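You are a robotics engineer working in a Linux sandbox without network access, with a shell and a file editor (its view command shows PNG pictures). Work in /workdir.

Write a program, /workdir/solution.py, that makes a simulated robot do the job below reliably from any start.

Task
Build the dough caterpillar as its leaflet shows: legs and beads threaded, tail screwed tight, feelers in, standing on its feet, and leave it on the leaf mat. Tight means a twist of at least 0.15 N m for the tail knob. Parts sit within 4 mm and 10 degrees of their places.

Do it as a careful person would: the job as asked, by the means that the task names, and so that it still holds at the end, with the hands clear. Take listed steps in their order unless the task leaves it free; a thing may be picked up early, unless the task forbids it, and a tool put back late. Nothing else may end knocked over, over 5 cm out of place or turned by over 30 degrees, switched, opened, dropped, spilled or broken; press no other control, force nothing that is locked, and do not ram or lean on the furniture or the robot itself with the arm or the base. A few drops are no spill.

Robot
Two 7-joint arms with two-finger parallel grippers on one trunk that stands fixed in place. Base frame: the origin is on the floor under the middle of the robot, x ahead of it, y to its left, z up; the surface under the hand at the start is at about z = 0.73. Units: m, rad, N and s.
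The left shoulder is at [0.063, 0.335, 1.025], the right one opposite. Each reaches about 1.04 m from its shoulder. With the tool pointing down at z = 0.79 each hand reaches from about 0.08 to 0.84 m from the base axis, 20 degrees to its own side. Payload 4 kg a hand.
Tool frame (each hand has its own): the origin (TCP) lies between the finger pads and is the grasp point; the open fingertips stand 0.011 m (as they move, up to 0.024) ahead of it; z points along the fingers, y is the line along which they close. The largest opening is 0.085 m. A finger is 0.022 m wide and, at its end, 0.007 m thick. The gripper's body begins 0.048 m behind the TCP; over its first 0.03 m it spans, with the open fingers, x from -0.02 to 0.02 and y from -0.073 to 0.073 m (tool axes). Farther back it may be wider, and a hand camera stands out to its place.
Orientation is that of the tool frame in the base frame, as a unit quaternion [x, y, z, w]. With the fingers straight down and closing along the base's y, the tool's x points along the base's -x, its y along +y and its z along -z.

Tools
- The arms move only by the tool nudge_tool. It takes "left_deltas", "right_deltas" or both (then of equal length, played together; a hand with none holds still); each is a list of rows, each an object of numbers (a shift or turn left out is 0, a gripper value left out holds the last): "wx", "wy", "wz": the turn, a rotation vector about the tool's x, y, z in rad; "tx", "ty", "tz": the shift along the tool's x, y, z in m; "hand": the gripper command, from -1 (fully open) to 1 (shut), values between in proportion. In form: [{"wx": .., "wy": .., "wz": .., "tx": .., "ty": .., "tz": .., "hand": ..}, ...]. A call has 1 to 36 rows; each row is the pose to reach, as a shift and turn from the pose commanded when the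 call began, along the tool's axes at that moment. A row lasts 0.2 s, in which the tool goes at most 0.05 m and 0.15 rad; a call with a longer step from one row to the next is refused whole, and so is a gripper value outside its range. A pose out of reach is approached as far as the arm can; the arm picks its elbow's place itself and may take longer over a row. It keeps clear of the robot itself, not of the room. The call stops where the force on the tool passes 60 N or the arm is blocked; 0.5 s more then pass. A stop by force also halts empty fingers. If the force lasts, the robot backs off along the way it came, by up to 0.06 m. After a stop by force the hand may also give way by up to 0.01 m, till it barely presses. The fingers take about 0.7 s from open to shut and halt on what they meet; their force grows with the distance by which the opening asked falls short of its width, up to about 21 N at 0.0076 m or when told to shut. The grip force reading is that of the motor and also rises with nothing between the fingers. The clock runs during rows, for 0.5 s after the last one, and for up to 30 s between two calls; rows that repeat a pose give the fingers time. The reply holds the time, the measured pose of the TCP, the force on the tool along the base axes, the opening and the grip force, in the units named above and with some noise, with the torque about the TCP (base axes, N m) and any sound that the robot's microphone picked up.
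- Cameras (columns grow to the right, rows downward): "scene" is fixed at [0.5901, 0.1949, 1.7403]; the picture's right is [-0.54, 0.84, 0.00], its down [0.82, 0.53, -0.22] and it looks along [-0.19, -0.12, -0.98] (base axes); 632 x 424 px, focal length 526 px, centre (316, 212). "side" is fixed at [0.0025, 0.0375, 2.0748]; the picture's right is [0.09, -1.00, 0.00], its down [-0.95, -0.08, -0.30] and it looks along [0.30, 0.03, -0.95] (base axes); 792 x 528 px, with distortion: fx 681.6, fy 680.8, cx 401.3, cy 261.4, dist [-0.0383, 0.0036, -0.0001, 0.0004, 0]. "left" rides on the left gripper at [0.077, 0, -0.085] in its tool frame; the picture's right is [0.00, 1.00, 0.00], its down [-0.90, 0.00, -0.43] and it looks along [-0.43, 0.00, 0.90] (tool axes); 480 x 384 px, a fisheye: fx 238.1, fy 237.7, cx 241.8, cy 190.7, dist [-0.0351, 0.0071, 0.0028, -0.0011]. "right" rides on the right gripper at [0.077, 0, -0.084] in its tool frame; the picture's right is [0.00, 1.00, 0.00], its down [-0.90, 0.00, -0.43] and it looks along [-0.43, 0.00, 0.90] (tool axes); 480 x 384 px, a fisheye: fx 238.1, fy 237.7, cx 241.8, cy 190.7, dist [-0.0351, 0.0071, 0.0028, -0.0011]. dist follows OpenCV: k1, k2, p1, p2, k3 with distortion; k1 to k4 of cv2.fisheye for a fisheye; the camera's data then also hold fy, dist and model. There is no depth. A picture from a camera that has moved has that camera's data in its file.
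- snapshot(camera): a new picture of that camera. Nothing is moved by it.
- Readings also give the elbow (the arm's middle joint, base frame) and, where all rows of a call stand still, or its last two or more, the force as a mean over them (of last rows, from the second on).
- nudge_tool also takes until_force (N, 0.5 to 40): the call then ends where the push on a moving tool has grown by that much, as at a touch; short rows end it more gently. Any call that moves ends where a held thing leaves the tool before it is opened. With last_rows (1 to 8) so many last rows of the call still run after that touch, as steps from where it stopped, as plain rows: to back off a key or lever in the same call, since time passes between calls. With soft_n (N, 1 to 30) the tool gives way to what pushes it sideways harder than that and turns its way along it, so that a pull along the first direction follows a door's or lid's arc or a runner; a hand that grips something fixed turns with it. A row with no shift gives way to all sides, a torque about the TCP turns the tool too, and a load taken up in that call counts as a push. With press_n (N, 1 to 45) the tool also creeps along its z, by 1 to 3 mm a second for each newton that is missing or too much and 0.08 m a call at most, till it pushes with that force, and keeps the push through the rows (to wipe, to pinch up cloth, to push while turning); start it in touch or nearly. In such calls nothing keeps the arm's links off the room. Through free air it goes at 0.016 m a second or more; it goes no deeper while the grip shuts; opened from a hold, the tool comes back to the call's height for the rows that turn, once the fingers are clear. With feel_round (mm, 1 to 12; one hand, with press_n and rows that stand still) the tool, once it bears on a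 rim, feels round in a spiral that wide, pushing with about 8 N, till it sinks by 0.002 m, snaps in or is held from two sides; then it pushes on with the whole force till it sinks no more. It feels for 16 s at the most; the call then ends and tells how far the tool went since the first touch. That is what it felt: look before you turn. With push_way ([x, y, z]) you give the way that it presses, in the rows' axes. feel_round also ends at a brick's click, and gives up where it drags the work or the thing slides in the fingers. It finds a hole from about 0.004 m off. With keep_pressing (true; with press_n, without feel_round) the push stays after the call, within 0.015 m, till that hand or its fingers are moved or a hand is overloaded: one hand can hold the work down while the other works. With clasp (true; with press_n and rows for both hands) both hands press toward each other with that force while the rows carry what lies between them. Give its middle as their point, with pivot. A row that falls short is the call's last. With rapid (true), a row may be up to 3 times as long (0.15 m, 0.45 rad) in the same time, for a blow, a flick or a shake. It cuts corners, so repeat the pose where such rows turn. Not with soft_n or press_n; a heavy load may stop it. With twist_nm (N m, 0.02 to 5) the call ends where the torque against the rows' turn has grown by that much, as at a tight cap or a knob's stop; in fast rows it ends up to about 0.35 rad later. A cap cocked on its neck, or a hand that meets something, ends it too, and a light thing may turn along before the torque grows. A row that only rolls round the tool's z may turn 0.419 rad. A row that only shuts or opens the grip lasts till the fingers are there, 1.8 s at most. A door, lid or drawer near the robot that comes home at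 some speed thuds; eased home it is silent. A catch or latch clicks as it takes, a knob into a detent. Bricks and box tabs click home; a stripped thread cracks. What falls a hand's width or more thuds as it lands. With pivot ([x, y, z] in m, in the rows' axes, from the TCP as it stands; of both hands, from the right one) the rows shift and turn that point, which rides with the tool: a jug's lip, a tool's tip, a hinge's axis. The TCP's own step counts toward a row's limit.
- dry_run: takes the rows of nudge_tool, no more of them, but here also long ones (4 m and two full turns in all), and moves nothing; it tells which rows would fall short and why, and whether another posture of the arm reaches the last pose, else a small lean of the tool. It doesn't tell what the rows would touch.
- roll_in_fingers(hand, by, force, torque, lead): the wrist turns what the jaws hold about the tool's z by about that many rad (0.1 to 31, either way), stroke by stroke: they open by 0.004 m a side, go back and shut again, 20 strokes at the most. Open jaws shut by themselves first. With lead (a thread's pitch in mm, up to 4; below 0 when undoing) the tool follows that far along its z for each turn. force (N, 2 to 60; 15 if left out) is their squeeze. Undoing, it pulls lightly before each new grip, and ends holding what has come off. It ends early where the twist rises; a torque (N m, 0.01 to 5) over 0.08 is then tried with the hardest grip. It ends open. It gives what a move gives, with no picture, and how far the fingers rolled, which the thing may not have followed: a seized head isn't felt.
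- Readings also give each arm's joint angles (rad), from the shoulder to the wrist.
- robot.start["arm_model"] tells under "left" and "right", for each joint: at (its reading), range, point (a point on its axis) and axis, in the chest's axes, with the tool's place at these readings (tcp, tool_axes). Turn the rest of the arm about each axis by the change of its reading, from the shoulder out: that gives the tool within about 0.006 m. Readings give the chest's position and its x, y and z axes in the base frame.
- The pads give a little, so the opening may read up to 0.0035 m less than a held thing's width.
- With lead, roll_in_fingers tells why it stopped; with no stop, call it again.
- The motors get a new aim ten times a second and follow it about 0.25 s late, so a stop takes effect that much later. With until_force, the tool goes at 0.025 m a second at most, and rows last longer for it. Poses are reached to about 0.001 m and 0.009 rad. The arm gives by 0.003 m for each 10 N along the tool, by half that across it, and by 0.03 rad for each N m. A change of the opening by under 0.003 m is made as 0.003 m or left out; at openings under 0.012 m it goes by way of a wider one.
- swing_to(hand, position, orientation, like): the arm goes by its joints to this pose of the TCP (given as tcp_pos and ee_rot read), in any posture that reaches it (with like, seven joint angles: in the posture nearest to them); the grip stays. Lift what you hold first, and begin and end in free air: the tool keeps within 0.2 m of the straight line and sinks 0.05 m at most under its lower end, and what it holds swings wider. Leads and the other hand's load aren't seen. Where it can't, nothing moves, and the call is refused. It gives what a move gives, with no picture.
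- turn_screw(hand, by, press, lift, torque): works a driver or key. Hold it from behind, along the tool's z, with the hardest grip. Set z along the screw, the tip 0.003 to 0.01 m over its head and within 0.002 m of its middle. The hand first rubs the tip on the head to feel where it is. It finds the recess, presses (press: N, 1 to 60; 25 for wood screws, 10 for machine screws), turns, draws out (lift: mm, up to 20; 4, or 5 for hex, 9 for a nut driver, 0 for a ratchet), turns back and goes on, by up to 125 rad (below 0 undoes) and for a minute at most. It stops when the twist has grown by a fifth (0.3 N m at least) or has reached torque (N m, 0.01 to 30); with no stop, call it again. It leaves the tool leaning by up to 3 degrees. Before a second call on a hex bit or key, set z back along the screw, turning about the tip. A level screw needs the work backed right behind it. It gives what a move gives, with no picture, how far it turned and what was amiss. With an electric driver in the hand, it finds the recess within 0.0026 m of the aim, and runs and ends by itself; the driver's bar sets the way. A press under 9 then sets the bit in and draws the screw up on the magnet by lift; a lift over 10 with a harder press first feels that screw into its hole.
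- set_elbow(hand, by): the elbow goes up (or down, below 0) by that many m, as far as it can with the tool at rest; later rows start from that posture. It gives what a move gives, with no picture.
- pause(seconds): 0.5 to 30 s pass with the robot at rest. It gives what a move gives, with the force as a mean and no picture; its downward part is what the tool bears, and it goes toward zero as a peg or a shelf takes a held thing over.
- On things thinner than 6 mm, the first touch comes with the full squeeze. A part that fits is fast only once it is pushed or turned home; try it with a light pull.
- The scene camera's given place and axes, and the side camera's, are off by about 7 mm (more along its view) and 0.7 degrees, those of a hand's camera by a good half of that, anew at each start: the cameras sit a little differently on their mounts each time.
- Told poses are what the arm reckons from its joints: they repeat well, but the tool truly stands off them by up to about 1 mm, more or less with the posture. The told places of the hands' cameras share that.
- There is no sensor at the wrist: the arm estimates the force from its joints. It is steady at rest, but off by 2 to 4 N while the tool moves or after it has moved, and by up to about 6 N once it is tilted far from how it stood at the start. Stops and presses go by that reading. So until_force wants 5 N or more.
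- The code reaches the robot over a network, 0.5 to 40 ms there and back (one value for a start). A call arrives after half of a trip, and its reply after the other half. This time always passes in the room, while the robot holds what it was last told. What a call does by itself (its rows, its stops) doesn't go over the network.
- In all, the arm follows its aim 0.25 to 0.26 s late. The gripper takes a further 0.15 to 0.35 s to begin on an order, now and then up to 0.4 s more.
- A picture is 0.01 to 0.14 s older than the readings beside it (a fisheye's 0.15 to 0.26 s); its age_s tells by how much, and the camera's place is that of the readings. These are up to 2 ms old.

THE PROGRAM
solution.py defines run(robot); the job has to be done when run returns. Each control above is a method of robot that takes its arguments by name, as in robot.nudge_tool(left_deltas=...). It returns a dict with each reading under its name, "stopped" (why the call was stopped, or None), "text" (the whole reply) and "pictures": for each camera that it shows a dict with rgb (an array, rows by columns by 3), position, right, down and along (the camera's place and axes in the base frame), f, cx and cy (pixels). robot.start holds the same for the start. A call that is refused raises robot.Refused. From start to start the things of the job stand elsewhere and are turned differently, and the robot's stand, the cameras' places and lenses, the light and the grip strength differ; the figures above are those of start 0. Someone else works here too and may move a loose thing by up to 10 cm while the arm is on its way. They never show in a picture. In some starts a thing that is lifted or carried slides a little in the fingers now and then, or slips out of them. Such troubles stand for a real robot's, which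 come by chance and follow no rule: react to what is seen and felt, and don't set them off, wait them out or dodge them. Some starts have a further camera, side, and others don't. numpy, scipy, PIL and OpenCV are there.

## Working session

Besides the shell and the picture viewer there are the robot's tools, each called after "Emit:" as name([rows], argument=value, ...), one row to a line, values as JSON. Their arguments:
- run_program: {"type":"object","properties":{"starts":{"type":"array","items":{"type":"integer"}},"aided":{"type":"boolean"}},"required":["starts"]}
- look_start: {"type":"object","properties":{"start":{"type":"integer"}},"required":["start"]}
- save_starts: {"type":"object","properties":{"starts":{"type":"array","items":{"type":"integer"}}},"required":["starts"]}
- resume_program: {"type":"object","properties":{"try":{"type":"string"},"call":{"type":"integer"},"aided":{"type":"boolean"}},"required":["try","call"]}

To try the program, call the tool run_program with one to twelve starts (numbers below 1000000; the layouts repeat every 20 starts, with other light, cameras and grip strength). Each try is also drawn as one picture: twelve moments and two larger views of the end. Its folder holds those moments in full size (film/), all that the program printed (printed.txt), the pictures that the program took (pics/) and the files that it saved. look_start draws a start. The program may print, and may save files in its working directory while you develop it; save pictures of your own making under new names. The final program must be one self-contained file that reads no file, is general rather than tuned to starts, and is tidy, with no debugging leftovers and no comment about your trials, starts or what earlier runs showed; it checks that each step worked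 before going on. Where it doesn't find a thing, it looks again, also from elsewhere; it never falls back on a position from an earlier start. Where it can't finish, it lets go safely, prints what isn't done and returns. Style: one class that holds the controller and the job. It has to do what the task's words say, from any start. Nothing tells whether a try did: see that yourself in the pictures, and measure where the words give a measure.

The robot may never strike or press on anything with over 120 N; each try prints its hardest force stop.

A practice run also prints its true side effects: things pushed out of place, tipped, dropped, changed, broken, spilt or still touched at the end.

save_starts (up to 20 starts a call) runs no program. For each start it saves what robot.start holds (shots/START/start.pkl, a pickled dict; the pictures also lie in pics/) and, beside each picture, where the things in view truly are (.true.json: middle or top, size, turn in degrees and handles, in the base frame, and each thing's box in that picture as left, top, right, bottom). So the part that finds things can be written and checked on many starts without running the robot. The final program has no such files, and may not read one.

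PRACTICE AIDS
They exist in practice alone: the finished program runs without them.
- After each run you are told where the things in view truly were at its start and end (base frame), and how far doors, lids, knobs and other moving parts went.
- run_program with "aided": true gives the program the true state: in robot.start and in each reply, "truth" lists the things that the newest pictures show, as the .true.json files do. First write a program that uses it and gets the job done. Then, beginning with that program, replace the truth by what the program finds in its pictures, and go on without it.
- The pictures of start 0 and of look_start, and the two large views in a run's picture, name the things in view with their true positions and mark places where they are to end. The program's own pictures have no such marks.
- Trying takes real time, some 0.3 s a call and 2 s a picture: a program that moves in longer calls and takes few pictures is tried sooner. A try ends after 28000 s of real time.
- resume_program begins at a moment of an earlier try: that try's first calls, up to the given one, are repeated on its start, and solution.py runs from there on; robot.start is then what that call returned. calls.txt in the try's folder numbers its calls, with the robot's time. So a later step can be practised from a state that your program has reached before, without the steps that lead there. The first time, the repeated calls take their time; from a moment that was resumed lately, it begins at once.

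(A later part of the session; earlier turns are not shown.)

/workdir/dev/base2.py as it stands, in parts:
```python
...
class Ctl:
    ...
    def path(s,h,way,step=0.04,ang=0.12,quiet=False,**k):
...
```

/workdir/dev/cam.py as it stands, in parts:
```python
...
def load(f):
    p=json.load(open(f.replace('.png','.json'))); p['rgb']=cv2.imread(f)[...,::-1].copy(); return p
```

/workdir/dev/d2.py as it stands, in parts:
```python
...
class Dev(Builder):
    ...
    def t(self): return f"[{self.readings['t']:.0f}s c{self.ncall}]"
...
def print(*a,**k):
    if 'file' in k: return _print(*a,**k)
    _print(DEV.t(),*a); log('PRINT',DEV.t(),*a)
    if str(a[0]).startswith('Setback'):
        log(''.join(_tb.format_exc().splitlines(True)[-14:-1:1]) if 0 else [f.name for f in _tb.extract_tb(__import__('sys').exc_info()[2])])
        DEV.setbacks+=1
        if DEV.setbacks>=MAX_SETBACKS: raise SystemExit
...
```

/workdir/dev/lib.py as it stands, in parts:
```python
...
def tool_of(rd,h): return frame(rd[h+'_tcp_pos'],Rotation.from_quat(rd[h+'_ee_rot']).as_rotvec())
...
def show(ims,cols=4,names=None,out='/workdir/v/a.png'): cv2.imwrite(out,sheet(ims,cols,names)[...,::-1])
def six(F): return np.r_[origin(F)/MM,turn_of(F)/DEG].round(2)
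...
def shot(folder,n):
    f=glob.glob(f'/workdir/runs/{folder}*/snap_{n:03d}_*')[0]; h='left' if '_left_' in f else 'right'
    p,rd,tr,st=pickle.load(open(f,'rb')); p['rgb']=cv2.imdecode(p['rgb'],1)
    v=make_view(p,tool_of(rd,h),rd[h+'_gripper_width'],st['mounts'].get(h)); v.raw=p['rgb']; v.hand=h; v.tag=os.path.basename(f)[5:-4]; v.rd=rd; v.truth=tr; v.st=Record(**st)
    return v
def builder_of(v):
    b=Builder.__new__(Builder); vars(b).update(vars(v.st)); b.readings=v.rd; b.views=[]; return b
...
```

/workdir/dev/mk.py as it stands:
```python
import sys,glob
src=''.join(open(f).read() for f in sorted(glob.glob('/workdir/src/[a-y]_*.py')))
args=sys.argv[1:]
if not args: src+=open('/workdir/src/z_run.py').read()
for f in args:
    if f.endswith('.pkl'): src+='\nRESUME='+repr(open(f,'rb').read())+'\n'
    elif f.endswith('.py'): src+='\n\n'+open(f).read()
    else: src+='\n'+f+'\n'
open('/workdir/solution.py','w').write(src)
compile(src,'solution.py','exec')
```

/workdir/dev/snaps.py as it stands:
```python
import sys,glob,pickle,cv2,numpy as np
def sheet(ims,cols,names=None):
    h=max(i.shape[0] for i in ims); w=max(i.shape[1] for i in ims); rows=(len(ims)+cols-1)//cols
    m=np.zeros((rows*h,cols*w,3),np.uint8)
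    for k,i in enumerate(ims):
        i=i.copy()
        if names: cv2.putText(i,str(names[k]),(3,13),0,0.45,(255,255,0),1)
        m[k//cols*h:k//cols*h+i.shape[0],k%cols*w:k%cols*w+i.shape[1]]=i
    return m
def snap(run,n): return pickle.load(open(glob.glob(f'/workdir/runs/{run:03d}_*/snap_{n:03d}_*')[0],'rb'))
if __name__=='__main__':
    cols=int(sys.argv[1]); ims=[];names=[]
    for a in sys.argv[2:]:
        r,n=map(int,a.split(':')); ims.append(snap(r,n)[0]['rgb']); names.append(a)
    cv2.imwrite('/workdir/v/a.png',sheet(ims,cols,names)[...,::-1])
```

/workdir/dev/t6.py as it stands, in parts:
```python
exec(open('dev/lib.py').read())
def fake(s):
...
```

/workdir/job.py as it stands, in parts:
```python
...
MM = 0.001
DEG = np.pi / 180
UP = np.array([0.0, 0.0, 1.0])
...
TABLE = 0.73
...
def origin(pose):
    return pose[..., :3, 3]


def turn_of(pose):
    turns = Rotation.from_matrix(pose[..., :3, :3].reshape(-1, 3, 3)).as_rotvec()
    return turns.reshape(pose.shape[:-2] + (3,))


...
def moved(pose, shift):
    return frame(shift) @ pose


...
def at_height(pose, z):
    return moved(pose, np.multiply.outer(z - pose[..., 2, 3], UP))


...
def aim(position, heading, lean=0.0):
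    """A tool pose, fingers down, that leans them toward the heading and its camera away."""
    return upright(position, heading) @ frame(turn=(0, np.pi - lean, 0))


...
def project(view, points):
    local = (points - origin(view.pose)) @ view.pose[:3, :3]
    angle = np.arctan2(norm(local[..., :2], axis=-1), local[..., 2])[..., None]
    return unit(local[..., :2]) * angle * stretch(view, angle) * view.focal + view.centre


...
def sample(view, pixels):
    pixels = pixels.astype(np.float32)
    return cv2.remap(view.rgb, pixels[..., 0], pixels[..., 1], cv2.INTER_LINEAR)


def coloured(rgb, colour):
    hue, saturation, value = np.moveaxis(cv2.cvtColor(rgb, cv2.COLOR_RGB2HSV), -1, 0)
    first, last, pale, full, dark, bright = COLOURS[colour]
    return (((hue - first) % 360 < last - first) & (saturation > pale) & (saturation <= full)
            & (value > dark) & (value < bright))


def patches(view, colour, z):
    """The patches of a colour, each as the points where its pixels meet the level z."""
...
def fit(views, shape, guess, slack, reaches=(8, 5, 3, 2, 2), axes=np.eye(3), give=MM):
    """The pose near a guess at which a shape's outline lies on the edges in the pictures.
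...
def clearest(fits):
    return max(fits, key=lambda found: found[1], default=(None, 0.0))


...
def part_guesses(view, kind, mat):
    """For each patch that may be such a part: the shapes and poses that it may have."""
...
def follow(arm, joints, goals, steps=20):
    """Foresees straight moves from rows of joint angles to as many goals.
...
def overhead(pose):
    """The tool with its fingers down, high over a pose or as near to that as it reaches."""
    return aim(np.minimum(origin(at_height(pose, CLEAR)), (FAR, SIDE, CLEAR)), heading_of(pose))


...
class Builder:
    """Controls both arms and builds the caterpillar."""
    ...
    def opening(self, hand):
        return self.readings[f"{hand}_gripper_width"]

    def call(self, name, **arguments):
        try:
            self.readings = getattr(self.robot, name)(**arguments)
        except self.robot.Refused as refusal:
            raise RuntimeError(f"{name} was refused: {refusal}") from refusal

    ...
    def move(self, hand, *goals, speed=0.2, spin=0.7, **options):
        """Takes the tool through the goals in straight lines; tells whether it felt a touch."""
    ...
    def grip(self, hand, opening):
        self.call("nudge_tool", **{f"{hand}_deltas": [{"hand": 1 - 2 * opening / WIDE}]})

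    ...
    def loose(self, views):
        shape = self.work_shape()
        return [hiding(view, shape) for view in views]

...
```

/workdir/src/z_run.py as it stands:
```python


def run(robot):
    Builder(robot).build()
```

```bash
cd /workdir; cat > dev/t20.py <<'E'
exec(open('dev/lib.py').read())
vs=[shot('027_start3',n) for n in (36,37)]
b=builder_of(vs[1]); b.views=vs
ims=[]
for v in b.loose(vs):
    m=coloured(v.rgb,'brown'); im=v.raw.copy(); im[m]=(255,0,255); ims+= [v.raw,im]
    for p in patches(v,'brown',TABLE+0.005): print(v.hand,p.middle,round(p.width/MM,1))
    for o in part_guesses(v,'leg',b.mat):
        f=[fit([v],s,g,(8,8,.5,.1,.1,15),(8,5,3,2)) for s,g in o]; p,s=clearest(f); print('  fit',six(p),round(s,2))
    for c in ((0.486,0.015,0.742),(0.54,-0.024,0.742),(0.468,0.39,0.74)):
        px=project(v,np.array([c])); print(c,px,cv2.cvtColor(sample(v,px[None]),cv2.COLOR_RGB2HSV))
show(ims,4)
E
python3 dev/t20.py
```

```text
left [0.4447 0.478  0.735 ] 20.8
left [0.4826 0.4784 0.735 ] 14.9
left [0.7771 0.4791 0.735 ] 17.6
left [0.4596 0.3974 0.735 ] 43.2
left [0.8331 0.4786 0.735 ] 11.9
left [0.4351 0.3128 0.735 ] 11.3
left [0.804  0.1898 0.735 ] 11.1
left [-0.561  -0.0987  0.735 ] 52.7
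left [0.4824 0.0128 0.735 ] 13.6
left [ 0.5358 -0.0262  0.735 ] 26.7
left [ 0.7023 -0.1084  0.735 ] 17.0
left [-1.083  -0.6313  0.735 ] 105.3
left [-0.8358 -0.6561  0.735 ] 35.9
left [ 0.3682 -0.3876  0.735 ] 24.8
  fit [468.96 389.85 735.    -0.     0.   145.  ] 0.72
  fit [528.49 -24.49 737.     0.    -0.     1.17] 0.55
(0.486, 0.015, 0.742) [[248.5868 248.6002]] [[[21.918   0.3051  0.584 ]]]
(0.54, -0.024, 0.742) [[269.3156 259.8758]] [[[9.4584 0.2391 0.4899]]]
(0.468, 0.39, 0.74) [[241.614   85.3332]] [[[1.7622 0.0519 0.4746]]]
right [ 0.6995 -0.0373  0.735 ] 15.1
right [ 0.5393 -0.0236  0.735 ] 32.7
right [ 0.9579 -0.0206  0.735 ] 28.5
right [0.4856 0.0153 0.735 ] 32.2
right [0.706  0.0295 0.735 ] 10.8
right [0.7982 0.1421 0.735 ] 17.5
right [0.5722 0.3184 0.735 ] 19.8
right [0.4582 0.3951 0.735 ] 40.3
  fit [529.09 -24.55 737.    -0.     0.    -0.84] 0.48
  fit [ 970.16  -17.67  735.01    0.      0.   -143.83] 0.56
  fit [475.99  14.33 737.    -0.     0.    -3.1 ] 0.52
  fit [468.36 388.62 734.99  -0.     0.   144.84] 0.82
(0.486, 0.015, 0.742) [[235.4177 208.5318]] [[[13.9679  0.2883  0.4434]]]
(0.54, -0.024, 0.742) [[210.1336 192.4642]] [[[13.0118  0.2323  0.4381]]]
(0.468, 0.39, 0.74) [[242.258  308.6817]] [[[19.0845  0.4879  0.3183]]]
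```

View /workdir/v/a.png

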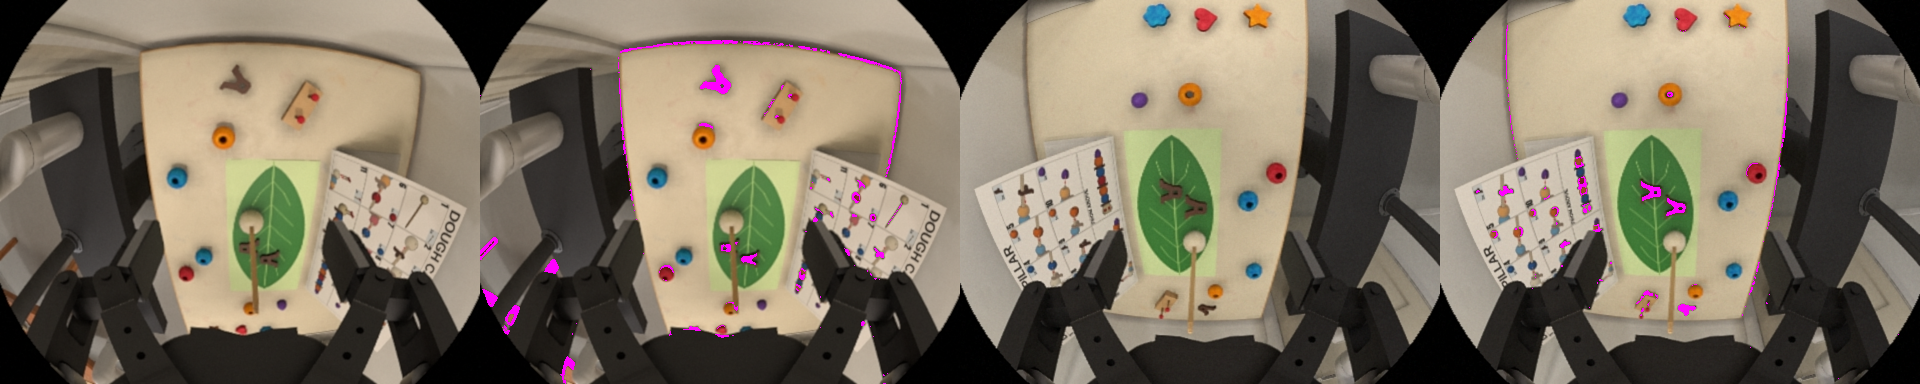

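```bash
cd /workdir; f(){ grep -B$2 -A1 "PRINT" runs/027_start$1/log.txt | grep -vE "is_there|look [0-9]+ .*(survey)|feel_onto_rod<lower.*stopped" | cut -c1-210; }; echo == 7; f 7 7; echo == 5; f 5 8;  echo == 8; f 8 7
```

```text
== 7
    plan leg right cost 0.9 from [ 480.69 -291.25] heading -155 lean 0 to [ 588.71 -100.9   812.  ] heading 180 
    plan leg right cost 2.0 from [335.63  99.  ] heading -29 lean 40 to [ 489.23   99.98 1012.11] heading 0 
    plan leg right cost 2.0 from [335.63  99.  ] heading -29 lean 40 to [ 489.23   99.98 1012.11] heading 0 
    look 14 [143s c79] right fetch<thread
      find_parts leg 1 views: [([336.8, 100.0], -29, 'up'), ([374.6, 301.1], 147, 'up')]
      fit pick_up score 0.81 shift [-0.01 -0.02 -0.01] turn [0.   0.01 0.18] -> [336.78  99.98 734.97]
      [147s c81] nudge_tool ease_in<pick_up right [0.326, 0.1062, 0.763] F [-0.5, 0.0, 2.6] w 0.0484 ['stopped in row 1 (right hand): the force on the tool changed by as much as was asked; the commanded pose no
PRINT [147s c81] Setback: the right hand met something on its way to a grasp.
['build', 'thread', 'fetch', 'pick_up', 'ease_in']
--
    look 35 [331s c178] left look_at_load<look_at_load
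      held [ 0.6  0.   1.3 -0.  -3.7 -0. ] change [ 0.   0.   0.1  0.   0.  -0. ] w 0.0369 true-est [ 0.36  1.57 -1.19] tilt 4 yaw 113.0 vs -89
      fit find_top score 0.83 shift [-0.62 -1.77  1.27] turn [-0.08  0.09 -0.06] -> [489.39  98.86 998.2 ]
    look 36 [334s c181] left look_at_load<look_at_load
      held [ 0.6  0.   1.3 -0.  -3.7 -0. ] change [ 0.  0.  0.  0.  0. -0.] w 0.0369 true-est [-0.15  0.89 -1.51] tilt 4 yaw 113.0 vs -89
      [339s c184] nudge_tool lower<deliver left [0.4889, 0.1065, 0.9802] F [-0.1, 0.1, -0.7] w 0.0364 ['stopped in row 1 (left hand): the held thing left the tool; the commanded pose is now the measured one']
PRINT [348s c188] Setback: stopped in row 1 (left hand): the held thing left the tool; the commanded pose is now the measured one.
['build', 'thread', 'deliver', 'lower', 'move', 'play', 'play']
--
      held [ 0.9  0.1  4.5  0.7 -3.   0.1] change [ 0.2  0.   0.5 -0.  -0.5  0. ] w 0.0364 true-est [ 0.54 -1.01 -1.32] tilt 11 yaw 44.0 vs 121
    look 53 [480s c271] right look_at_load<look_at_load
      held [ 0.9  0.   4.5  0.7 -3.   0.1] change [ 0. -0.  0.  0. -0.  0.] w 0.0359 true-est [ 0.56 -1.13 -1.03] tilt 12 yaw 50.0 vs 127
      off [486s c274] feel_onto_rod<lower right [-1.   0.3 -1.2  0.1 -0.   0.1] q [ 0.51  0.77  0.1   0.96 -0.7   1.56 -1.3 ]
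      off [495s c278] set_down<deliver right [-0.1 -0.8 -1.5  0.1 -0.1 -0.2] q [ 0.54  1.04 -0.03  1.38 -0.35  1.29 -0.4 ]
PRINT [495s c278] Setback: the part doesn't go onto the rod.
['build', 'thread', 'deliver', 'lower', 'feel_onto_rod']
--
    look 82 [752s c421] right fetch<thread
      find_parts leg 1 views: [([324.9, 159.6], -31, 'up'), ([374.4, 300.8], 146, 'up')]
      fit pick_up score 0.78 shift [-0.01 -0.04 -0.01] turn [0.   0.01 0.13] -> [324.88 159.54 734.95]
    look 83 [757s c425] right pick_up<fetch
      fit pick_up score 0.80 shift [0.04 0.19 0.26] turn [-0.    0.   -0.37] -> [324.93 159.74 735.21]
      fit pick_up score 0.90 shift [0.11 0.05 0.18] turn [ 0.01  0.01 -0.35] -> [325.04 159.79 735.39]
      grip [759s c427] right pick_up 0.0 -> 0.0281 39.8
PRINT [762s c429] Setback: the right hand fell short.
['build', 'thread', 'deliver', 'move', 'play', 'play']
== 5
    plan blue left cost 1.6 from [387.07 194.32] heading -152 lean 40 to [ 492.29  101.16 1024.67] heading -120 
    plan blue left cost 1.6 from [387.07 194.32] heading -152 lean 40 to [ 492.29  101.16 1024.67] heading -120 
    look 17 [166s c88] left fetch<thread
      find_parts blue 1 views: [([387.0, 195.0], -1, 'up')]
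      fit pick_up score 0.91 shift [0.04 0.03 0.02] turn [-0. -0. -0.] -> [387.08 195.04 748.07]
    look 18 [170s c92] left pick_up<fetch
      fit pick_up score 0.42 shift [0.01 0.02 0.01] turn [ 0. -0. -0.] -> [387.09 195.06 748.07]
      fit pick_up score 0.00 shift [0. 0. 0.] turn [-0.  0. -0.] -> [387.09 195.06 748.07]
PRINT [170s c92] Setback: the part isn't between the fingers.
['build', 'thread', 'fetch', 'pick_up']
--
      held [-0.1  0.1  0.5  0.1  2.  -0. ] change [ 0.  0.  0.  0. -0.  0.] w 0.0149 true-est [ 1.35  0.3  -1.37] tilt 1 yaw 60.0 vs 179
    look 107 [1024s c557] left look_at_load<look_at_load
      held [-0.1  0.1  0.5  0.2  2.  -0. ] change [0. 0. 0. 0. 0. 0.] w 0.0149 true-est [ 1.06  1.01 -1.38] tilt 1 yaw 60.0 vs 179
      has_feeler score 0.73 off [ 1.34 -0.27 -0.02] cover [1. 1.] True
      has_feeler score 0.75 off [ 1.   -1.29  0.51] cover [1. 1.] True
SURVEY [1036s c566] 04:24:08 count 9 body [536.17 160.8  766.17] -90.3 squared True tight True feelers [0, 1] mat [535.7  40.4  -0.2] leaflet -0.028 next []
PRINT [1036s c566] The caterpillar is built and stands on the mat.
END [1036s c566] 04:24:08
== 8
    plan leg right cost 2.0 from [344.88  78.39] heading 2 lean 40 to [ 488.91  100.   1011.59] heading 0 
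    look 10 [93s c55] right fetch<thread
      find_parts leg 1 views: [([345.0, 79.1], 3, 'up')]
      fit pick_up score 0.85 shift [ 0.01 -0.   -0.01] turn [-0.    0.01 -0.  ] -> [345.02  79.07 734.95]
    look 11 [98s c59] right pick_up<fetch
      fit pick_up score 0.47 shift [ 0. -0. -0.] turn [-0.    0.01  0.02] -> [345.02  79.07 734.95]
      fit pick_up score 0.00 shift [-0. -0. -0.] turn [-0.  0.  0.] -> [345.02  79.07 734.95]
PRINT [98s c59] Setback: the part isn't between the fingers.
['build', 'thread', 'fetch', 'pick_up']
--
    plan blue right cost 0.8 from [361.41 -16.61] heading 90 lean 0 to [589.6  -99.61 825.  ] heading 90 
    plan blue left cost 1.6 from [367.82 198.76] heading -91 lean 40 to [ 489.53  100.29 1024.41] heading -90 
    plan blue left cost 1.6 from [367.82 198.76] heading -91 lean 40 to [ 489.53  100.29 1024.41] heading -90 
    look 24 [232s c119] left fetch<thread
      find_parts blue 1 views: [([368.2, 197.9], -2, 'up')]
      fit pick_up score 0.91 shift [0.   0.04 0.03] turn [ 0. -0.  0.] -> [368.15 197.89 748.13]
      [236s c121] nudge_tool ease_in<pick_up left [0.3708, 0.204, 0.778] F [-1.4, -0.6, -1.0] w 0.0645 ['stopped in row 1 (left hand): the arm was blocked (upper arm on something outside); the commanded pose is
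PRINT [236s c121] Setback: stopped in row 1 (left hand): the arm was blocked (upper arm on something outside); the commanded pose is now the measured one.
['build', 'thread', 'fetch', 'pick_up', 'ease_in', 'move', 'play', 'play']
--
    look 74 [622s c354] left look_at_load<look_at_load
      held [ 1.4 -0.3  5.3 -0.4 -8.4 -0. ] change [ 0.3 -0.1  0.4 -0.2  0.1 -0. ] w 0.0367 true-est [0.77 0.41 0.13] tilt 7 yaw 116.0 vs -117
      off [628s c357] feel_onto_rod<lower left [-0.3 -0.1 -1.7  0.2 -0.3 -0.1] q [ 0.17  0.52  0.04  1.36 -0.54  1.47 -1.12]
      off [634s c359] deliver<thread left [-0.4 -0.5 -1.8  0.1  0.1 -0.1] q [-0.1   0.69  0.02  1.97 -0.64  1.05 -0.44]
      off [636s c361] set_down<deliver left [-1.1 -0.4 -1.   0.2 -0.2 -0.1] q [-0.05  0.8  -0.01  2.05 -0.71  0.75 -0.37]
PRINT [636s c361] Setback: the part doesn't go onto the rod.
['build', 'thread', 'deliver', 'lower', 'feel_onto_rod']
--
      held [ 0.2 -0.2 -0.3 -0.8  0.8  0. ] change [ 0.  0.  0. -0.  0. -0.] w 0.0149 true-est [ 1.18  0.4  -0.83] tilt 2 yaw 60.0 vs -180
      off [1175s c642] go_to_lookout<rest left [ 0.4  1.5  0.6  0.3 -0.2 -0.2] q [ 0.31  0.24  0.39  1.39 -0.09  1.53 -1.5 ]
      has_feeler score 0.82 off [ 3.8  -0.37 -0.24] cover [1. 1.] True
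      has_feeler score 0.84 off [ 2.39 -1.27 -0.1 ] cover [1. 1.] True
SURVEY [1179s c647] 04:29:10 count 9 body [532.97 164.1  765.5 ] -90.0 squared True tight True feelers [0, 1] mat [534.8  40.5  -0.1] leaflet 0.096 next []
PRINT [1179s c647] The caterpillar is built and stands on the mat.
END [1179s c647] 04:29:10
```

```bash
cd /workdir; python3 - <<'E'
exec(open('dev/lib.py').read())
L=[('027_start5',17),('027_start5',18),('027_start8',10),('027_start8',11),('027_start8',24),('027_start7',14),('027_start7',83),('027_start7',37)]
vs=[shot(*a) for a in L]
show([v.raw for v in vs],4,[a[0][4:]+' '+v.tag[:26] for a,v in zip(L,vs)])
for a,v in zip(L,vs):
    print(a,v.rd[v.hand+'_joint angles'],v.rd[v.hand+'_elbow'],[(t['name'][:5],t['centre']) for t in v.truth if 'centre' in t and norm(np.array(t['centre'][:2])-origin(v.tool)[:2])<0.16])
E
grep -A3 -E "^ *(120|121|122)\b" runs/027_start8/calls.txt | cut -c1-300 | head; sed -n 1,5p runs/027_start8/calls.txt | cut -c1-200; grep -B3 "c421" runs/027_start7/log.txt | cut -c1-200
```

```text
('027_start5', 17) [0.176, 0.749, 0.168, 1.599, -0.431, 1.464, -0.307] [0.344, 0.2852, 1.3319] [('cater', [0.492, 0.102, 0.864]), ('leg p', [0.502, 0.102, 0.779]), ('dough', [0.458, 0.341, 0.748]), ('dough', [0.388, 0.196, 0.748]), ('leg p', [0.369, 0.286, 0.735])]
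('027_start5', 18) [0.166, 0.965, 0.157, 1.639, -0.494, 1.225, -0.197] [0.4031, 0.2779, 1.2631] [('cater', [0.492, 0.102, 0.864]), ('leg p', [0.502, 0.102, 0.779]), ('dough', [0.458, 0.341, 0.748]), ('dough', [0.338, 0.229, 0.748]), ('leg p', [0.369, 0.286, 0.735])]
('027_start8', 10) [1.794, 0.642, 0.588, 1.986, 0.731, 0.503, 1.213] [0.0099, -0.08, 1.36] [('cater', [0.489, 0.101, 0.864]), ('leg p', [0.355, 0.08, 0.735]), ('dough', [0.361, -0.015, 0.748]), ('dough', [0.368, 0.198, 0.748])]
('027_start8', 11) [1.62, 0.89, 0.337, 2.014, 1.328, 0.435, 0.496] [0.0501, -0.002, 1.288] [('cater', [0.489, 0.101, 0.864]), ('leg p', [0.314, 0.138, 0.735]), ('dough', [0.361, -0.015, 0.748]), ('dough', [0.368, 0.198, 0.748])]
('027_start8', 24) [-0.293, 0.468, -0.066, 2.246, -0.908, 0.866, -0.565] [0.24, 0.3901, 1.4001] [('dough', [0.432, 0.281, 0.748]), ('dough', [0.368, 0.198, 0.748])]
('027_start7', 14) [1.491, 0.794, 0.155, 1.496, 0.604, 1.162, 0.935] [0.0901, -0.031, 1.3189] [('leg p', [0.345, 0.095, 0.735]), ('dough', [0.35, -0.016, 0.748]), ('dough', [0.351, 0.207, 0.748])]
('027_start7', 83) [1.203, 1.18, -0.485, 1.211, 1.075, 1.435, 0.595] [0.2052, 0.0299, 1.1879] [('leg p', [0.333, 0.155, 0.735]), ('dough', [0.355, 0.21, 0.748]), ('leg p', [0.366, 0.306, 0.735])]
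('027_start7', 37) [0.122, 0.227, 0.133, 1.395, -0.028, 1.52, -1.562] [0.155, 0.3241, 1.4349] [('dough', [0.443, 0.315, 0.748]), ('leg p', [0.366, 0.306, 0.735]), ('feele', [0.529, 0.36, 0.765]), ('feele', [0.557, 0.321, 0.765]), ('feele', [0.543, 0.34, 0.741])]
120 233.2 s nudge_tool
121 236.0 s nudge_tool
122 237.3 s nudge_tool
123 240.8 s nudge_tool
124 243.2 s nudge_tool
125 243.9 s nudge_tool
1 1.2 s nudge_tool
2 2.6 s nudge_tool
3 7.3 s nudge_tool
4 10.6 s nudge_tool
5 11.3 s nudge_tool
    plan leg right cost 10.3 from [323.09 159.1 ] heading -31 lean 40 to [ 588.71 -100.9   812.  ] heading -0 high
    plan leg right cost 10.0 from [323.09 159.1 ] heading -31 lean 40 to [ 489.14  100.77 1012.31] heading 1 high
    plan leg right cost 10.0 from [323.09 159.1 ] heading -31 lean 40 to [ 489.14  100.77 1012.31] heading 1 high
    look 82 [752s c421] right fetch<thread
```

View /workdir/v/a.png

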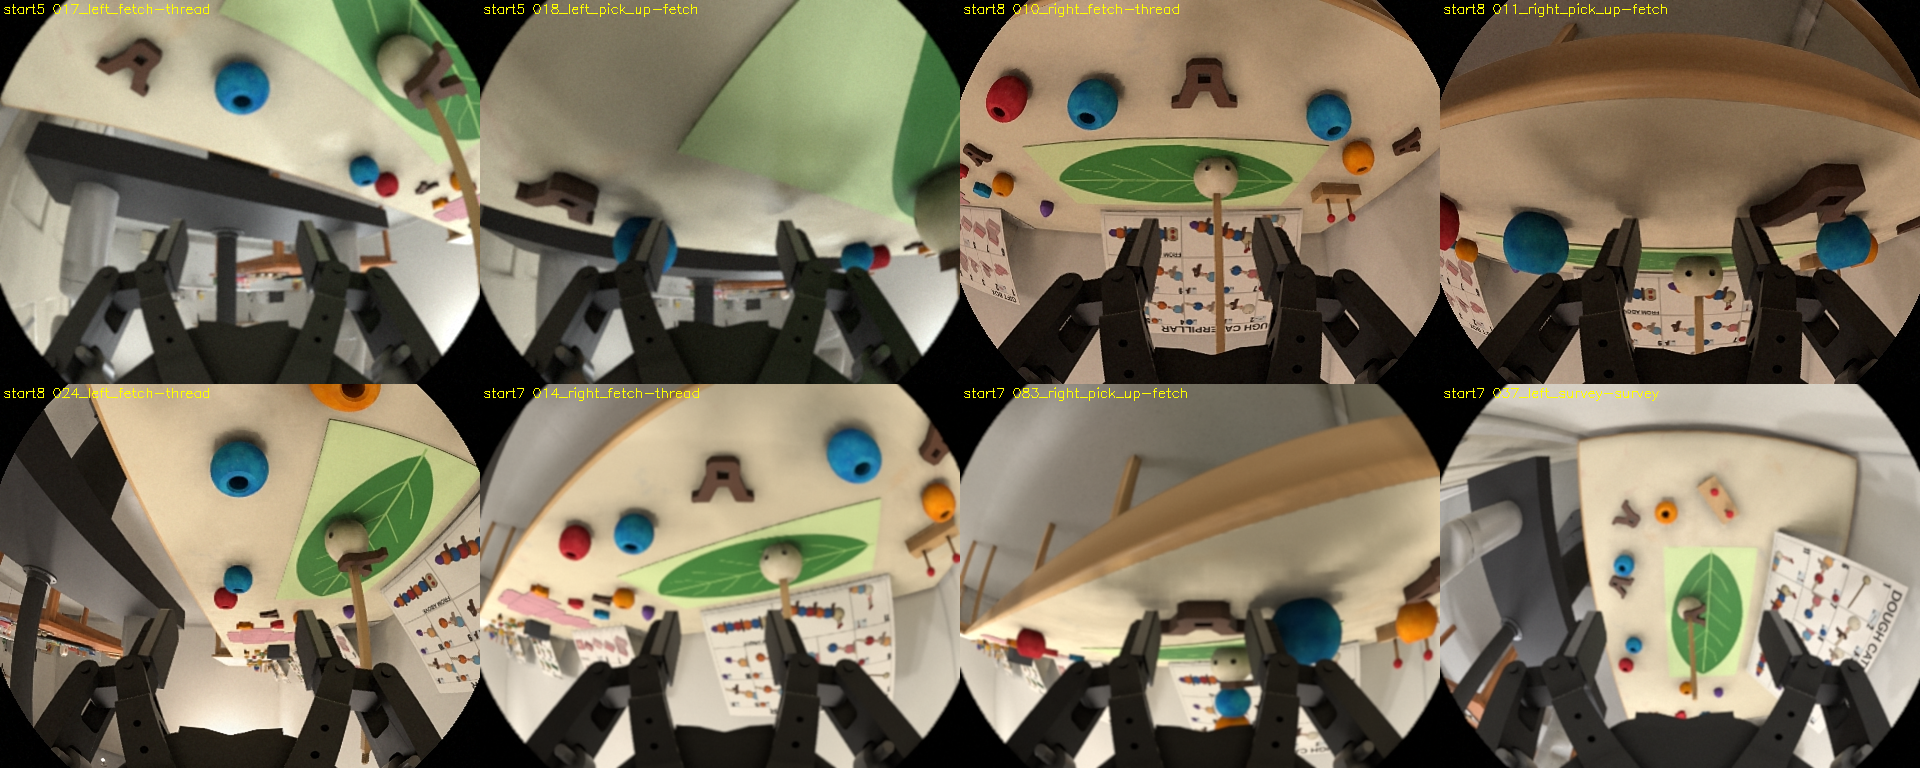

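```bash
cd /workdir; cat dev/t9.py; cat > dev/x30.py <<'E'
def run(robot):
    b=Builder(robot)
    _p=print
    def show(t): _p(t,b.readings['left_tcp_pos'],'elbow',b.readings['left_elbow'],b.readings['left_joint angles'],b.readings['stopped'])
    show('start')
    def dry(hand,goals):
        ahead=inv(b.aims[hand])@np.array(goals); steps=np.c_[origin(ahead),turn_of(ahead)]
        rows=[dict(zip(("tx","ty","tz","wx","wy","wz"),map(float,s))) for s in steps]
        try:
            r=robot.dry_run(**{hand+'_deltas':rows}); _p({k:v for k,v in r.items() if k!='pictures'})
        except robot.Refused as e: _p('refused',e)
    a=b.aims['left']
    dry('left',[moved(a,-0.04*UP),moved(a,0.2*UP)])
    dry('left',[moved(a,0.2*UP),aim((0.589,-0.1,0.9),0),aim((0.589,-0.1,1.06),0),aim((0.47,0.32,1.1),0)])
    g=aim((0.31,0.17,0.76),-31*DEG,40*DEG)
    dry('right',[aim((0.4,0,1.06),30*DEG),overhead(g),moved(g,0.12*UP),g,at_height(g,1.06)])
    dry('right',[aim((0.47,-0.17,1.1),h*DEG) for h in (180,270,360,450)])
    dry('right',[aim((0.47,-0.17,1.1),h*DEG) for h in (0,-90,-180,-270)])
    for k in range(4):
        try: b.move('left',moved(b.aims['left'],-0.008*UP),speed=0.02)
        except RuntimeError as e: _p(e)
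        show('down')
    b.grip('right',0); _p(b.readings['right_finger_force'],b.opening('right'))
    b.call('pause',seconds=0.5); _p(b.readings['right_finger_force'],b.opening('right'))
    b.grip('right',0.038); _p(b.readings['right_finger_force'],b.opening('right'))
    b.grip('right',0); _p(b.readings['right_finger_force'],b.opening('right'))
    b.grip('right',0.085); _p(b.readings['right_finger_force'],b.opening('right'))
E
python3 dev/mk.py dev/x30.py
```

```text
exec(open('dev/t7.py').read().split("if __name__=='__main__':\n  for s in range(20):\n    b,tr=fake(s); b.body=b.work_spot(); items")[0])
class Stop(Exception): pass
def explain(b,p,depth):
    arm=b.arms[p.hand]; G=p.pose@p.grip; around=b.surroundings(p.hand); ev=around+b.work_obstacles(); over=p.end@p.grip
    q=b.joints(p.hand); out=f'    {p.hand} part {origin(p.pose)[:2].round(3)} grasp heading {heading_of(G)/DEG:.0f} end heading {heading_of(over)/DEG:.0f} cost {p.cost:.1f}:'
    for name,route,op,obs in (('reach',[overhead(G),moved(G,HOVER*UP),G],p.part.opening,ev),('carry',p.route,p.part.gripped,ev),('lower',[over,moved(over,-depth*UP)],p.part.gripped,around)):
        route=[r[None] for r in route]; q2,base=foresee(arm,q,route,op,[],p.pose[None]); qq=q; st=0
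        for r in route: m=follow(arm,qq,r); qq=m.joints; st=max(st,m.strain[0])
        out+=f'\n       {name} base {base[0]:.1f} strain {st:.2f} q {qq[0].round(1)}'
        for o in obs:
            c=foresee(arm,q,route,op,[o],p.pose[None])[1][0]-base[0]
            if c>0.15: out+=f' [{o.low[:2].round(2)} z{o.high[2]:.2f} r{o.radius:.3f}: {c:.1f} gap {15*(1-np.sqrt(c/3)):.0f}]'
        q=q2
    print(out)
for s in map(int,sys.argv[1:]):
    b,tr=fake(s); b.body=b.work_spot(); items=items_of(s,tr)
    ly=([t['centre'][1] for t in tr if 'leaflet' in t['name']]+[0.06])[0]
    b.leaflet=obstacle((0.645,2),(ly-0.22,ly+0.22),(0,0.995),slope=0.72)
    job.find_obstacles=lambda v:[obstacle(*c[:2],(0,TABLE+PARTS[k].standing+PARTS[k].lying),PARTS[k].radius) for k,p,c in items]
    out=[]; t0=time.time()
    def fetch(e,poses):
        b.p=b.plan(e,poses); b.kind=e.kind
        if b.p.cost>3.2: print(s,'count',b.count); explain(b,b.p,e.depth)
        raise Stop
    b.fetch=fetch; b.find_loose=lambda kind:[p for k,p,c in items if k==kind]; b.hold_head=lambda h:setattr(b,'holder',h)
    while len(b.feelers)<2:
        try: (b.thread if b.count<8 else b.screw_tail if b.count<9 else b.add_feeler)()
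        except Stop: pass
        b.holder=None
        p=b.p; items[:]=[it for it in items if apart(it[1],p.pose)>1e-4]
        staged=p.end[2,3]<0.85 and b.count<9
        if staged: P=moved(p.end,-LIFT*UP); items.append([b.kind,P,origin(P)+(0.01*(b.kind=='leg'),0,0)])
        elif b.count<9:
            b.count+=1
            if b.count==9: b.body=b.mat@on_its_side((0,0.122,0.034),-np.pi/2)
        else: b.feelers.append(min({0,1}-set(b.feelers),key=lambda h:b.feeler_place(h)[0,3]))
        out.append(f"{'*' if staged else ''}{b.kind[0].upper()}{p.hand[0]}{'/' if p.grip[2,2]>-.95 else '|'}{'H' if p.route[0][2,3]>1 else ''}{p.cost:.1f}")
    print(s,' '.join(out),round(time.time()-t0),flush=True)
```

Emit:
resume_program(try="027_start8", call=120, aided=true)

```text
start 8: the program ran to its end; ended at 245 s after 14 calls; force stops 0; side effects: none; picture: runs/028_start8/film.png
truly, at the start (base frame, m): leaf mat top [0.535, 0.04, 0.732], turned -90.0 degrees; caterpillar head middle [0.531, 0.04, 0.864], turned -3.0 degrees; leg piece middle [0.355, 0.08, 0.735], turned 3.0 degrees; dough bead middle [0.361, -0.015, 0.748], turned 123.0 degrees; dough bead middle [0.432, 0.281, 0.748], turned 87.0 degrees; leg piece middle [0.432, -0.276, 0.735], turned 13.0 degrees; dough bead middle [0.335, -0.104, 0.748], turned 110.0 degrees; dough bead middle [0.368, 0.198, 0.748], turned 116.0 degrees; leg piece middle [0.403, 0.369, 0.735], turned 139.0 degrees; dough bead middle [0.516, -0.269, 0.748], turned 89.0 degrees; feeler middle [0.559, 0.349, 0.765], turned 88.0 degrees; feeler middle [0.557, 0.301, 0.765], turned 88.0 degrees; tail knob middle [0.641, -0.242, 0.747], turned -87.0 degrees; feeler block middle [0.558, 0.325, 0.741],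 turned -92.0 degrees; dough caterpillar leaflet middle [0.757, 0.093, 0.863], turned -88.0 degrees
truly, at the end (base frame, m): leaf mat top [0.535, 0.04, 0.732], turned -90.0 degrees; caterpillar head middle [0.49, 0.101, 0.864], turned 0.0 degrees; leg piece middle [0.5, 0.101, 0.779], turned 0.0 degrees; dough bead middle [0.361, -0.015, 0.748], turned 123.0 degrees; dough bead middle [0.432, 0.281, 0.748], turned 87.0 degrees; leg piece middle [0.432, -0.276, 0.735], turned 13.0 degrees; dough bead middle [0.335, -0.104, 0.748], turned 110.0 degrees; dough bead middle [0.368, 0.198, 0.748], turned 116.0 degrees; leg piece middle [0.403, 0.369, 0.735], turned 139.0 degrees; dough bead middle [0.516, -0.269, 0.748], turned 89.0 degrees; feeler middle [0.559, 0.349, 0.765], turned 88.0 degrees; feeler middle [0.557, 0.301, 0.765], turned 88.0 degrees; tail knob middle [0.641, -0.242, 0.747], turned -87.0 degrees; feeler block middle [0.558, 0.325, 0.741], turned -92.0 degrees; dough caterpillar leaflet middle [0.757, 0.093, 0.863], turned -88.0 degrees; heart middle [0.467, -0.383, 0.739], turned -80.0 degrees
foot_top_z': [0.73, 0.766]}, {'name': 'dough bead', 'centre': [0.432, 0.281, 0.748], 'size': [0.044, 0.044, 0.036], 'yaw': 87.0, 'tilt': 0, 'foot_top_z': [0.73, 0.766]}, {'name': 'leg piece', 'centre': [0.432, -0.276, 0.735], 'size': [0.048, 0.058, 0.01], 'yaw': 13.0, 'tilt': 0, 'foot_top_z': [0.73, 0.74]}, {'name': 'dough bead', 'centre': [0.335, -0.104, 0.748], 'size': [0.044, 0.044, 0.036], 'yaw': 110.0, 'tilt': 0, 'foot_top_z': [0.73, 0.766]}, {'name': 'dough bead', 'centre': [0.368, 0.198, 0.748], 'size': [0.044, 0.044, 0.036], 'yaw': 116.0, 'tilt': 0, 'foot_top_z': [0.73, 0.766]}, {'name': 'leg piece', 'centre': [0.403, 0.369, 0.735], 'size': [0.048,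 0.058, 0.01], 'yaw': 139.0, 'tilt': 0, 'foot_top_z': [0.73, 0.74]}, {'name': 'dough bead', 'centre': [0.516, -0.269, 0.748], 'size': [0.044, 0.044, 0.036], 'yaw': 89.0, 'tilt': 0, 'foot_top_z': [0.73, 0.766]}, {'name': 'feeler', 'centre': [0.559, 0.349, 0.765], 'size': [0.015, 0.015, 0.059], 'yaw': 88.0, 'tilt': 0, 'foot_top_z': [0.735, 0.794]}, {'name': 'feeler', 'centre': [0.557, 0.301, 0.765], 'size': [0.015, 0.015, 0.059], 'yaw': 88.0, 'tilt': 0, 'foot_top_z': [0.735, 0.794]}, {'name': 'tail knob', 'centre': [0.641, -0.242, 0.747], 'size': [0.032, 0.032, 0.034], 'yaw': -87.0, 'tilt': 0, 'foot_top_z': [0.73, 0.763]}, {'name': 'feeler block', 'centre': [0.558, 0.325, 0.741], 'size': [0.09, 0.04, 0.022], 'yaw': -92.0, 'tilt': 0, 'foot_top_z': [0.73, 0.752]}, {'name': 'dough caterpillar leaflet', 'centre': [0.757, 0.093, 0.863], 'size': [0.42, 0.193, 0.265], 'yaw': -88.0, 'tilt': 0, 'foot_top_z': [0.73, 0.995]}, {'name': 'heart', 'centre': [0.467, -0.383, 0.739], 'size': [0.05, 0.041, 0.018], 'yaw': -80.0, 'tilt': 0, 'foot_top_z': [0.73, 0.748]}]}
down [0.3683, 0.205, 0.7893] elbow [0.3259, 0.4289, 1.336] [-0.337, 0.74, -0.134, 2.276, -1.11, 0.66, -0.246] None
down [0.3695, 0.2043, 0.7836] elbow [0.3309, 0.4309, 1.3311] [-0.339, 0.759, -0.14, 2.274, -1.131, 0.644, -0.215] None
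stopped in row 3 (left hand): the arm was blocked (upper arm on something outside); the commanded pose is now the measured one
down [0.3715, 0.2054, 0.7784] elbow [0.3389, 0.4089, 1.3299] [-0.258, 0.759, -0.044, 2.276, -1.187, 0.689, -0.148] stopped in row 3 (left hand): the arm was blocked (upper arm on something outside); the commanded pose is now the measured one
down [0.3713, 0.2048, 0.7702] elbow [0.3461, 0.4121, 1.3231] [-0.264, 0.785, -0.052, 2.274, -1.21, 0.675, -0.117] None
25.9 0.0
26.2 0.0
0.0 0.0381
28.3 0.0
0.0 0.0848
```

```bash
cd /workdir; cut -c1-900 runs/028_start8/printed.txt | sed 's/.truth.*//' | head -20
```

```text
start [0.3686, 0.2055, 0.7967] elbow [0.3188, 0.4251, 1.3422] [-0.332, 0.717, -0.127, 2.274, -1.089, 0.679, -0.276] None
{'stopped': None, 'text': 'every row is in reach', 'every row is in reach': '', 
{'stopped': None, 'text': 'left hand would fall short: row 2, 3, 4 (row 2: joint 7 at its end (1 is at the shoulder); short by 0.04 m and 0.175 rad; another posture of the arm reaches the last pose)', 'left hand would fall short': 'row 2, 3, 4 (row 2: joint 7 at its end (1 is at the shoulder); short by 0.04 m and 0.175 rad; another posture of the arm reaches the last pose)', 
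{'stopped': None, 'text': 'right hand would fall short: row 2, 3, 4, 5 (row 2: joint 6, 7 at its end (1 is at the shoulder); short by 0.125 m and 0.698 rad; another posture of the arm reaches the last pose)', 'right hand would fall short': 'row 2, 3, 4, 5 (row 2: joint 6, 7 at its end (1 is at the shoulder); short by 0.125 m and 0.698 rad; another posture of the arm reaches the last pose)', 
{'stopped': None, 'text': 'every row is in reach', 'every row is in reach': '', 
{'stopped': None, 'text': 'every row is in reach', 'every row is in reach': '', 
down [0.3683, 0.205, 0.7893] elbow [0.3259, 0.4289, 1.336] [-0.337, 0.74, -0.134, 2.276, -1.11, 0.66, -0.246] None
down [0.3695, 0.2043, 0.7836] elbow [0.3309, 0.4309, 1.3311] [-0.339, 0.759, -0.14, 2.274, -1.131, 0.644, -0.215] None
stopped in row 3 (left hand): the arm was blocked (upper arm on something outside); the commanded pose is now the measured one
down [0.3715, 0.2054, 0.7784] elbow [0.3389, 0.4089, 1.3299] [-0.258, 0.759, -0.044, 2.276, -1.187, 0.689, -0.148] stopped in row 3 (left hand): the arm was blocked (upper arm on something outside); the commanded pose is now the measured one
down [0.3713, 0.2048, 0.7702] elbow [0.3461, 0.4121, 1.3231] [-0.264, 0.785, -0.052, 2.274, -1.21, 0.675, -0.117] None
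25.9 0.0
26.2 0.0
0.0 0.0381
28.3 0.0
0.0 0.0848
```

```bash
cd /workdir; cat dev/t7.py | head -40; cat > dev/t21.py <<'E'
exec(open('dev/lib.py').read())
import collections
best=collections.defaultdict(list); errs=[]
for d in sorted(glob.glob('runs/027_*')):
    prev=None
    for f in sorted(glob.glob(d+'/snap_*')):
        p,rd,tr,st=pickle.load(open(f,'rb')); tag=os.path.basename(f)[9:-4]
        best[tag].append(rd['left_elbow'][1])
        h=tag.split('_')[0]
        if 'fetch-' in tag and prev is not None:
            arm=st['arms'][h]; T=tool_of(rd,h); q=np.array([prev[h+'_joint angles']])
            for g in (overhead(T),T): m=follow(arm,q,g[None]); q=m.joints
            e=m.bones[0,-1,0]; errs.append((h,*(e-rd[h+'_elbow']),rd[h+'_elbow'][1],abs(q[0]-rd[h+'_joint angles']).max()))
        prev=rd
for k,v in best.items():
    if k.startswith('left'): print(k,len(v),np.round(np.sort(v)[-4:],3))
for e in errs:
    if e[0]=='left': print(np.round(e[1:],3))
E
python3 dev/t21.py
```

```text
exec(open('dev/t6.py').read().split("if __name__")[0])
def items_of(s,tr):
    items=[]
    for t in tr:
        k={'leg piece':'leg','tail knob':'knob','feeler':'feeler'}.get(t['name']) or (colour(s,t) or '?' if t['name']=='dough bead' else None)
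        if k: items.append([k,true_pose(t),np.array(t['centre'])])
    for it in items:
        if it[0]=='?':
            n={k:sum(i[0]==k for i in items) for k in('blue','orange','red')}
            it[0]=[k for k,m in(('orange',2),('blue',2),('red',1)) if n[k]<m][0]
    return items
if __name__=='__main__':
  for s in range(20):
    b,tr=fake(s); b.body=b.work_spot(); items=items_of(s,tr)
    obs=[obstacle(*c[:2],(0,TABLE+PARTS[k].standing+PARTS[k].lying),PARTS[k].radius) for k,p,c in items]
    legs=sorted([it for it in items if it[0]=='leg'],key=lambda it:it[2][1])
    line=[]
    for k,p,c in legs:
        res=[]
        for name,g in (('lean',aim(np.array([-12,0,20.3])*MM,0,LEAN)),('feet',aim(np.array([3,0,20.3])*MM,np.pi,LEAN))):
            best=None
            for h in HANDS:
                G=(p@g)[None]; route=[overhead(G),moved(G,HOVER*UP),G]
                base=foresee(b.arms[h],b.joints(h),route,0.048,[],p[None])[1][0]
                q=b.joints(h); st=0
                for r in route: m=follow(b.arms[h],q,r); q=m.joints; st=max(st,m.strain[0])
                o=foresee(b.arms[h],b.joints(h),route,0.048,obs,p[None])[1][0]-base
                w=foresee(b.arms[h],b.joints(h),route,0.048,b.work_obstacles(),p[None])[1][0]-base
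                if best is None or base+o+w<best[0]: best=(base+o+w,f"{h[0]} s{st:.1f} o{o:.1f} w{w:.1f}")
            res.append(name[0]+':'+best[1])
        line.append(f"({c[0]:.2f},{c[1]:5.2f},{yaw_of(p)/DEG:4.0f}) "+' '.join(res))
    print(f'{s:2d}',' | '.join(line))
left_calibrate-survey 8 [0.298 0.299 0.3   0.302]
left_survey-survey 117 [0.328 0.33  0.334 0.335]
left_face_head-find_turn 29 [0.056 0.059 0.065 0.068]
left_fetch-thread 21 [0.36  0.365 0.366 0.39 ]
left_pick_up-fetch 27 [0.38  0.382 0.39  0.43 ]
left_look_at_load-look_at_load 123 [0.339 0.342 0.353 0.354]
left_take_top-set_head 11 [0.191 0.199 0.203 0.327]
left_face_head-hold_head 3 [0.027 0.028 0.028]
left_fetch-add_feeler 6 [0.277 0.313 0.317 0.325]
left_search-survey 3 [0.291 0.327 0.327]
left_fetch-put_by 1 [0.279]
[-0.026 -0.043  0.011  0.32   0.302]
[-0.003 -0.009  0.001  0.297  0.053]
[ 0.008 -0.057 -0.005  0.36   0.358]
[-0.001 -0.005  0.001  0.259  0.03 ]
[ 0.001 -0.005 -0.     0.309  0.032]
[ 0.001 -0.002 -0.001  0.273  0.015]
[-0.     0.002 -0.     0.325  0.016]
[ 0.006 -0.065 -0.003  0.365  0.4  ]
[ 0.01  -0.066 -0.02   0.297  0.376]
[ 0.001 -0.001 -0.001  0.279  0.007]
[-0.    -0.005 -0.     0.285  0.025]
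[-0.028 -0.051  0.011  0.329  0.356]
[ 0.046  0.026 -0.006  0.171  0.343]
[-0.     0.     0.     0.279  0.004]
[0.    0.005 0.    0.298 0.039]
[ 0.    -0.003 -0.001  0.273  0.015]
[-0.001  0.001  0.     0.313  0.01 ]
[ 0.004 -0.069 -0.003  0.366  0.435]
[0.029 0.053 0.008 0.164 0.383]
[-0.027 -0.051  0.011  0.328  0.36 ]
[-0.027 -0.05   0.011  0.326  0.346]
[ 0.017 -0.066 -0.003  0.39   0.464]
[-0.    -0.005 -0.002  0.183  0.026]
[-0.    -0.002 -0.001  0.174  0.015]
[ 0.006 -0.044 -0.003  0.356  0.265]
[ 0.018 -0.049 -0.02   0.293  0.284]
[ 0.    -0.003  0.     0.277  0.017]
[-0.001  0.002  0.001  0.317  0.014]
```

```bash
cd /workdir; grep -B14 -A4 "c498\] Setback" runs/027_start1/log.txt | cut -c1-200;  grep -B4 -A12 "c510\] Setback" runs/027_start1/log.txt | cut -c1-200
```

```text
    look 93 [751s c477] right look_at_load<look_at_load
      held [ 0.9 -0.3  1.   0.3 -0.   0. ] change [ 0.2 -0.2 -0.1  0.4  6.3 -0. ] w 0.0363 true-est [ 0.08 -0.85 -0.06] tilt 7 yaw 74.0 vs 121
      [755s c479] nudge_tool feel_onto_rod<lower right [0.4912, 0.096, 1.0044] F [-0.3, 0.4, -1.6] w 0.0363 ['stopped in row 13 (right hand): the force on the tool changed by as much as was asked; the
    look 94 [758s c483] right look_at_load<look_at_load
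      held [  1.2  -0.3   1.6   0.3 -10.5   0.1] change [  0.3   0.    0.5   0.  -10.5   0.1] w 0.0363 true-est [ 0.82 -0.51 -0.7 ] tilt 2 yaw 78.0 vs 124
      off [762s c485] feel_onto_rod<lower right [-1.4 -0.8 -2.3  0.3 -0.1 -0.2] q [ 0.35  0.79 -0.39  1.01 -0.25  1.35 -1.56]
    look 95 [774s c492] left survey<survey
    look 96 [775s c494] right survey<survey
      is_there blue z 0.919 score 0.77 cover [0.91 0.87] dz 1.0 True
SURVEY [775s c494] 04:13:27 count 6 body [488.83 103.22 752.28] 0.7 squared True tight False feelers [] mat [535.2  41.   -0.1] leaflet 0.05 next ['threading the legs and beads']
      find_parts leg 2 views: [([589.5, -99.8], -1, 'up')]
    plan leg right cost 1.1 from [589.53 -99.76] heading 179 lean 0 to [ 488.83  103.22 1011.28] heading -179 
    look 97 [784s c498] right fetch<thread
      find_parts leg 1 views: []
PRINT [784s c498] Setback: the leg is no longer where it was.
['build', 'thread', 'fetch']
    look 98 [793s c504] left survey<survey
    look 99 [794s c506] right survey<survey
SURVEY [794s c506] 04:13:44 count 6 body [488.83 103.22 752.28] 0.7 squared False tight False feelers [] mat [535.2  41.   -0.1] leaflet 0.05 next ['setting up the head']
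SURVEY [794s c506] 04:13:44 count 6 body [488.83 103.22 752.28] 0.7 squared False tight False feelers [] mat [535.2  41.   -0.1] leaflet 0.05 next ['setting up the head']
      off [804s c508] travel<face_head left [ 1.  -0.6 -1.1 -0.   0.3  0.1] q [1.64 0.79 0.58 2.26 1.39 0.47 0.3 ]
    look 100 [805s c510] left face_head<find_turn
      fit face_head score 0.34 shift [-2.27  0.27 -0.36] turn [-0.   -0.03 -0.  ] -> [486.56 103.49 751.92]
PRINT [805s c510] Setback: the head isn't where it was.
['build', 'set_head', 'find_turn', 'find_turn', 'face_head']
      off [809s c512] rest<survey left [-0.3  1.  -1.2  0.2  0.5 -0. ] q [1.7  0.17 0.42 2.02 0.9  1.14 1.13]
      [822s c516] swing_to go_to_lookout<rest left [0.4701, 0.3202, 1.1099] F [-0.5, 1.2, 1.2] w 0.0853 []
    look 101 [823s c518] left survey<survey
    look 102 [824s c520] right survey<survey
SURVEY [824s c520] 04:14:07 count 6 body [486.56 103.49 751.92] 0.7 squared False tight False feelers [] mat [535.2  41.   -0.1] leaflet 0.05 next ['setting up the head']
    look 103 [835s c524] left face_head<find_turn
      fit face_head score 0.50 shift [-3.28 -1.16 -0.12] turn [-0.03 -0.05 -0.  ] -> [483.29 102.34 751.8 ]
      turn 1.4 [([0.483, 0.103, 0.864], 1.0)]
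      [852s c530] swing_to go_to_lookout<rest left [0.4696, 0.3203, 1.1097] F [-0.7, 1.3, 0.4] w 0.0853 []
    look 104 [853s c532] left survey<survey
    look 105 [854s c534] right survey<survey
```

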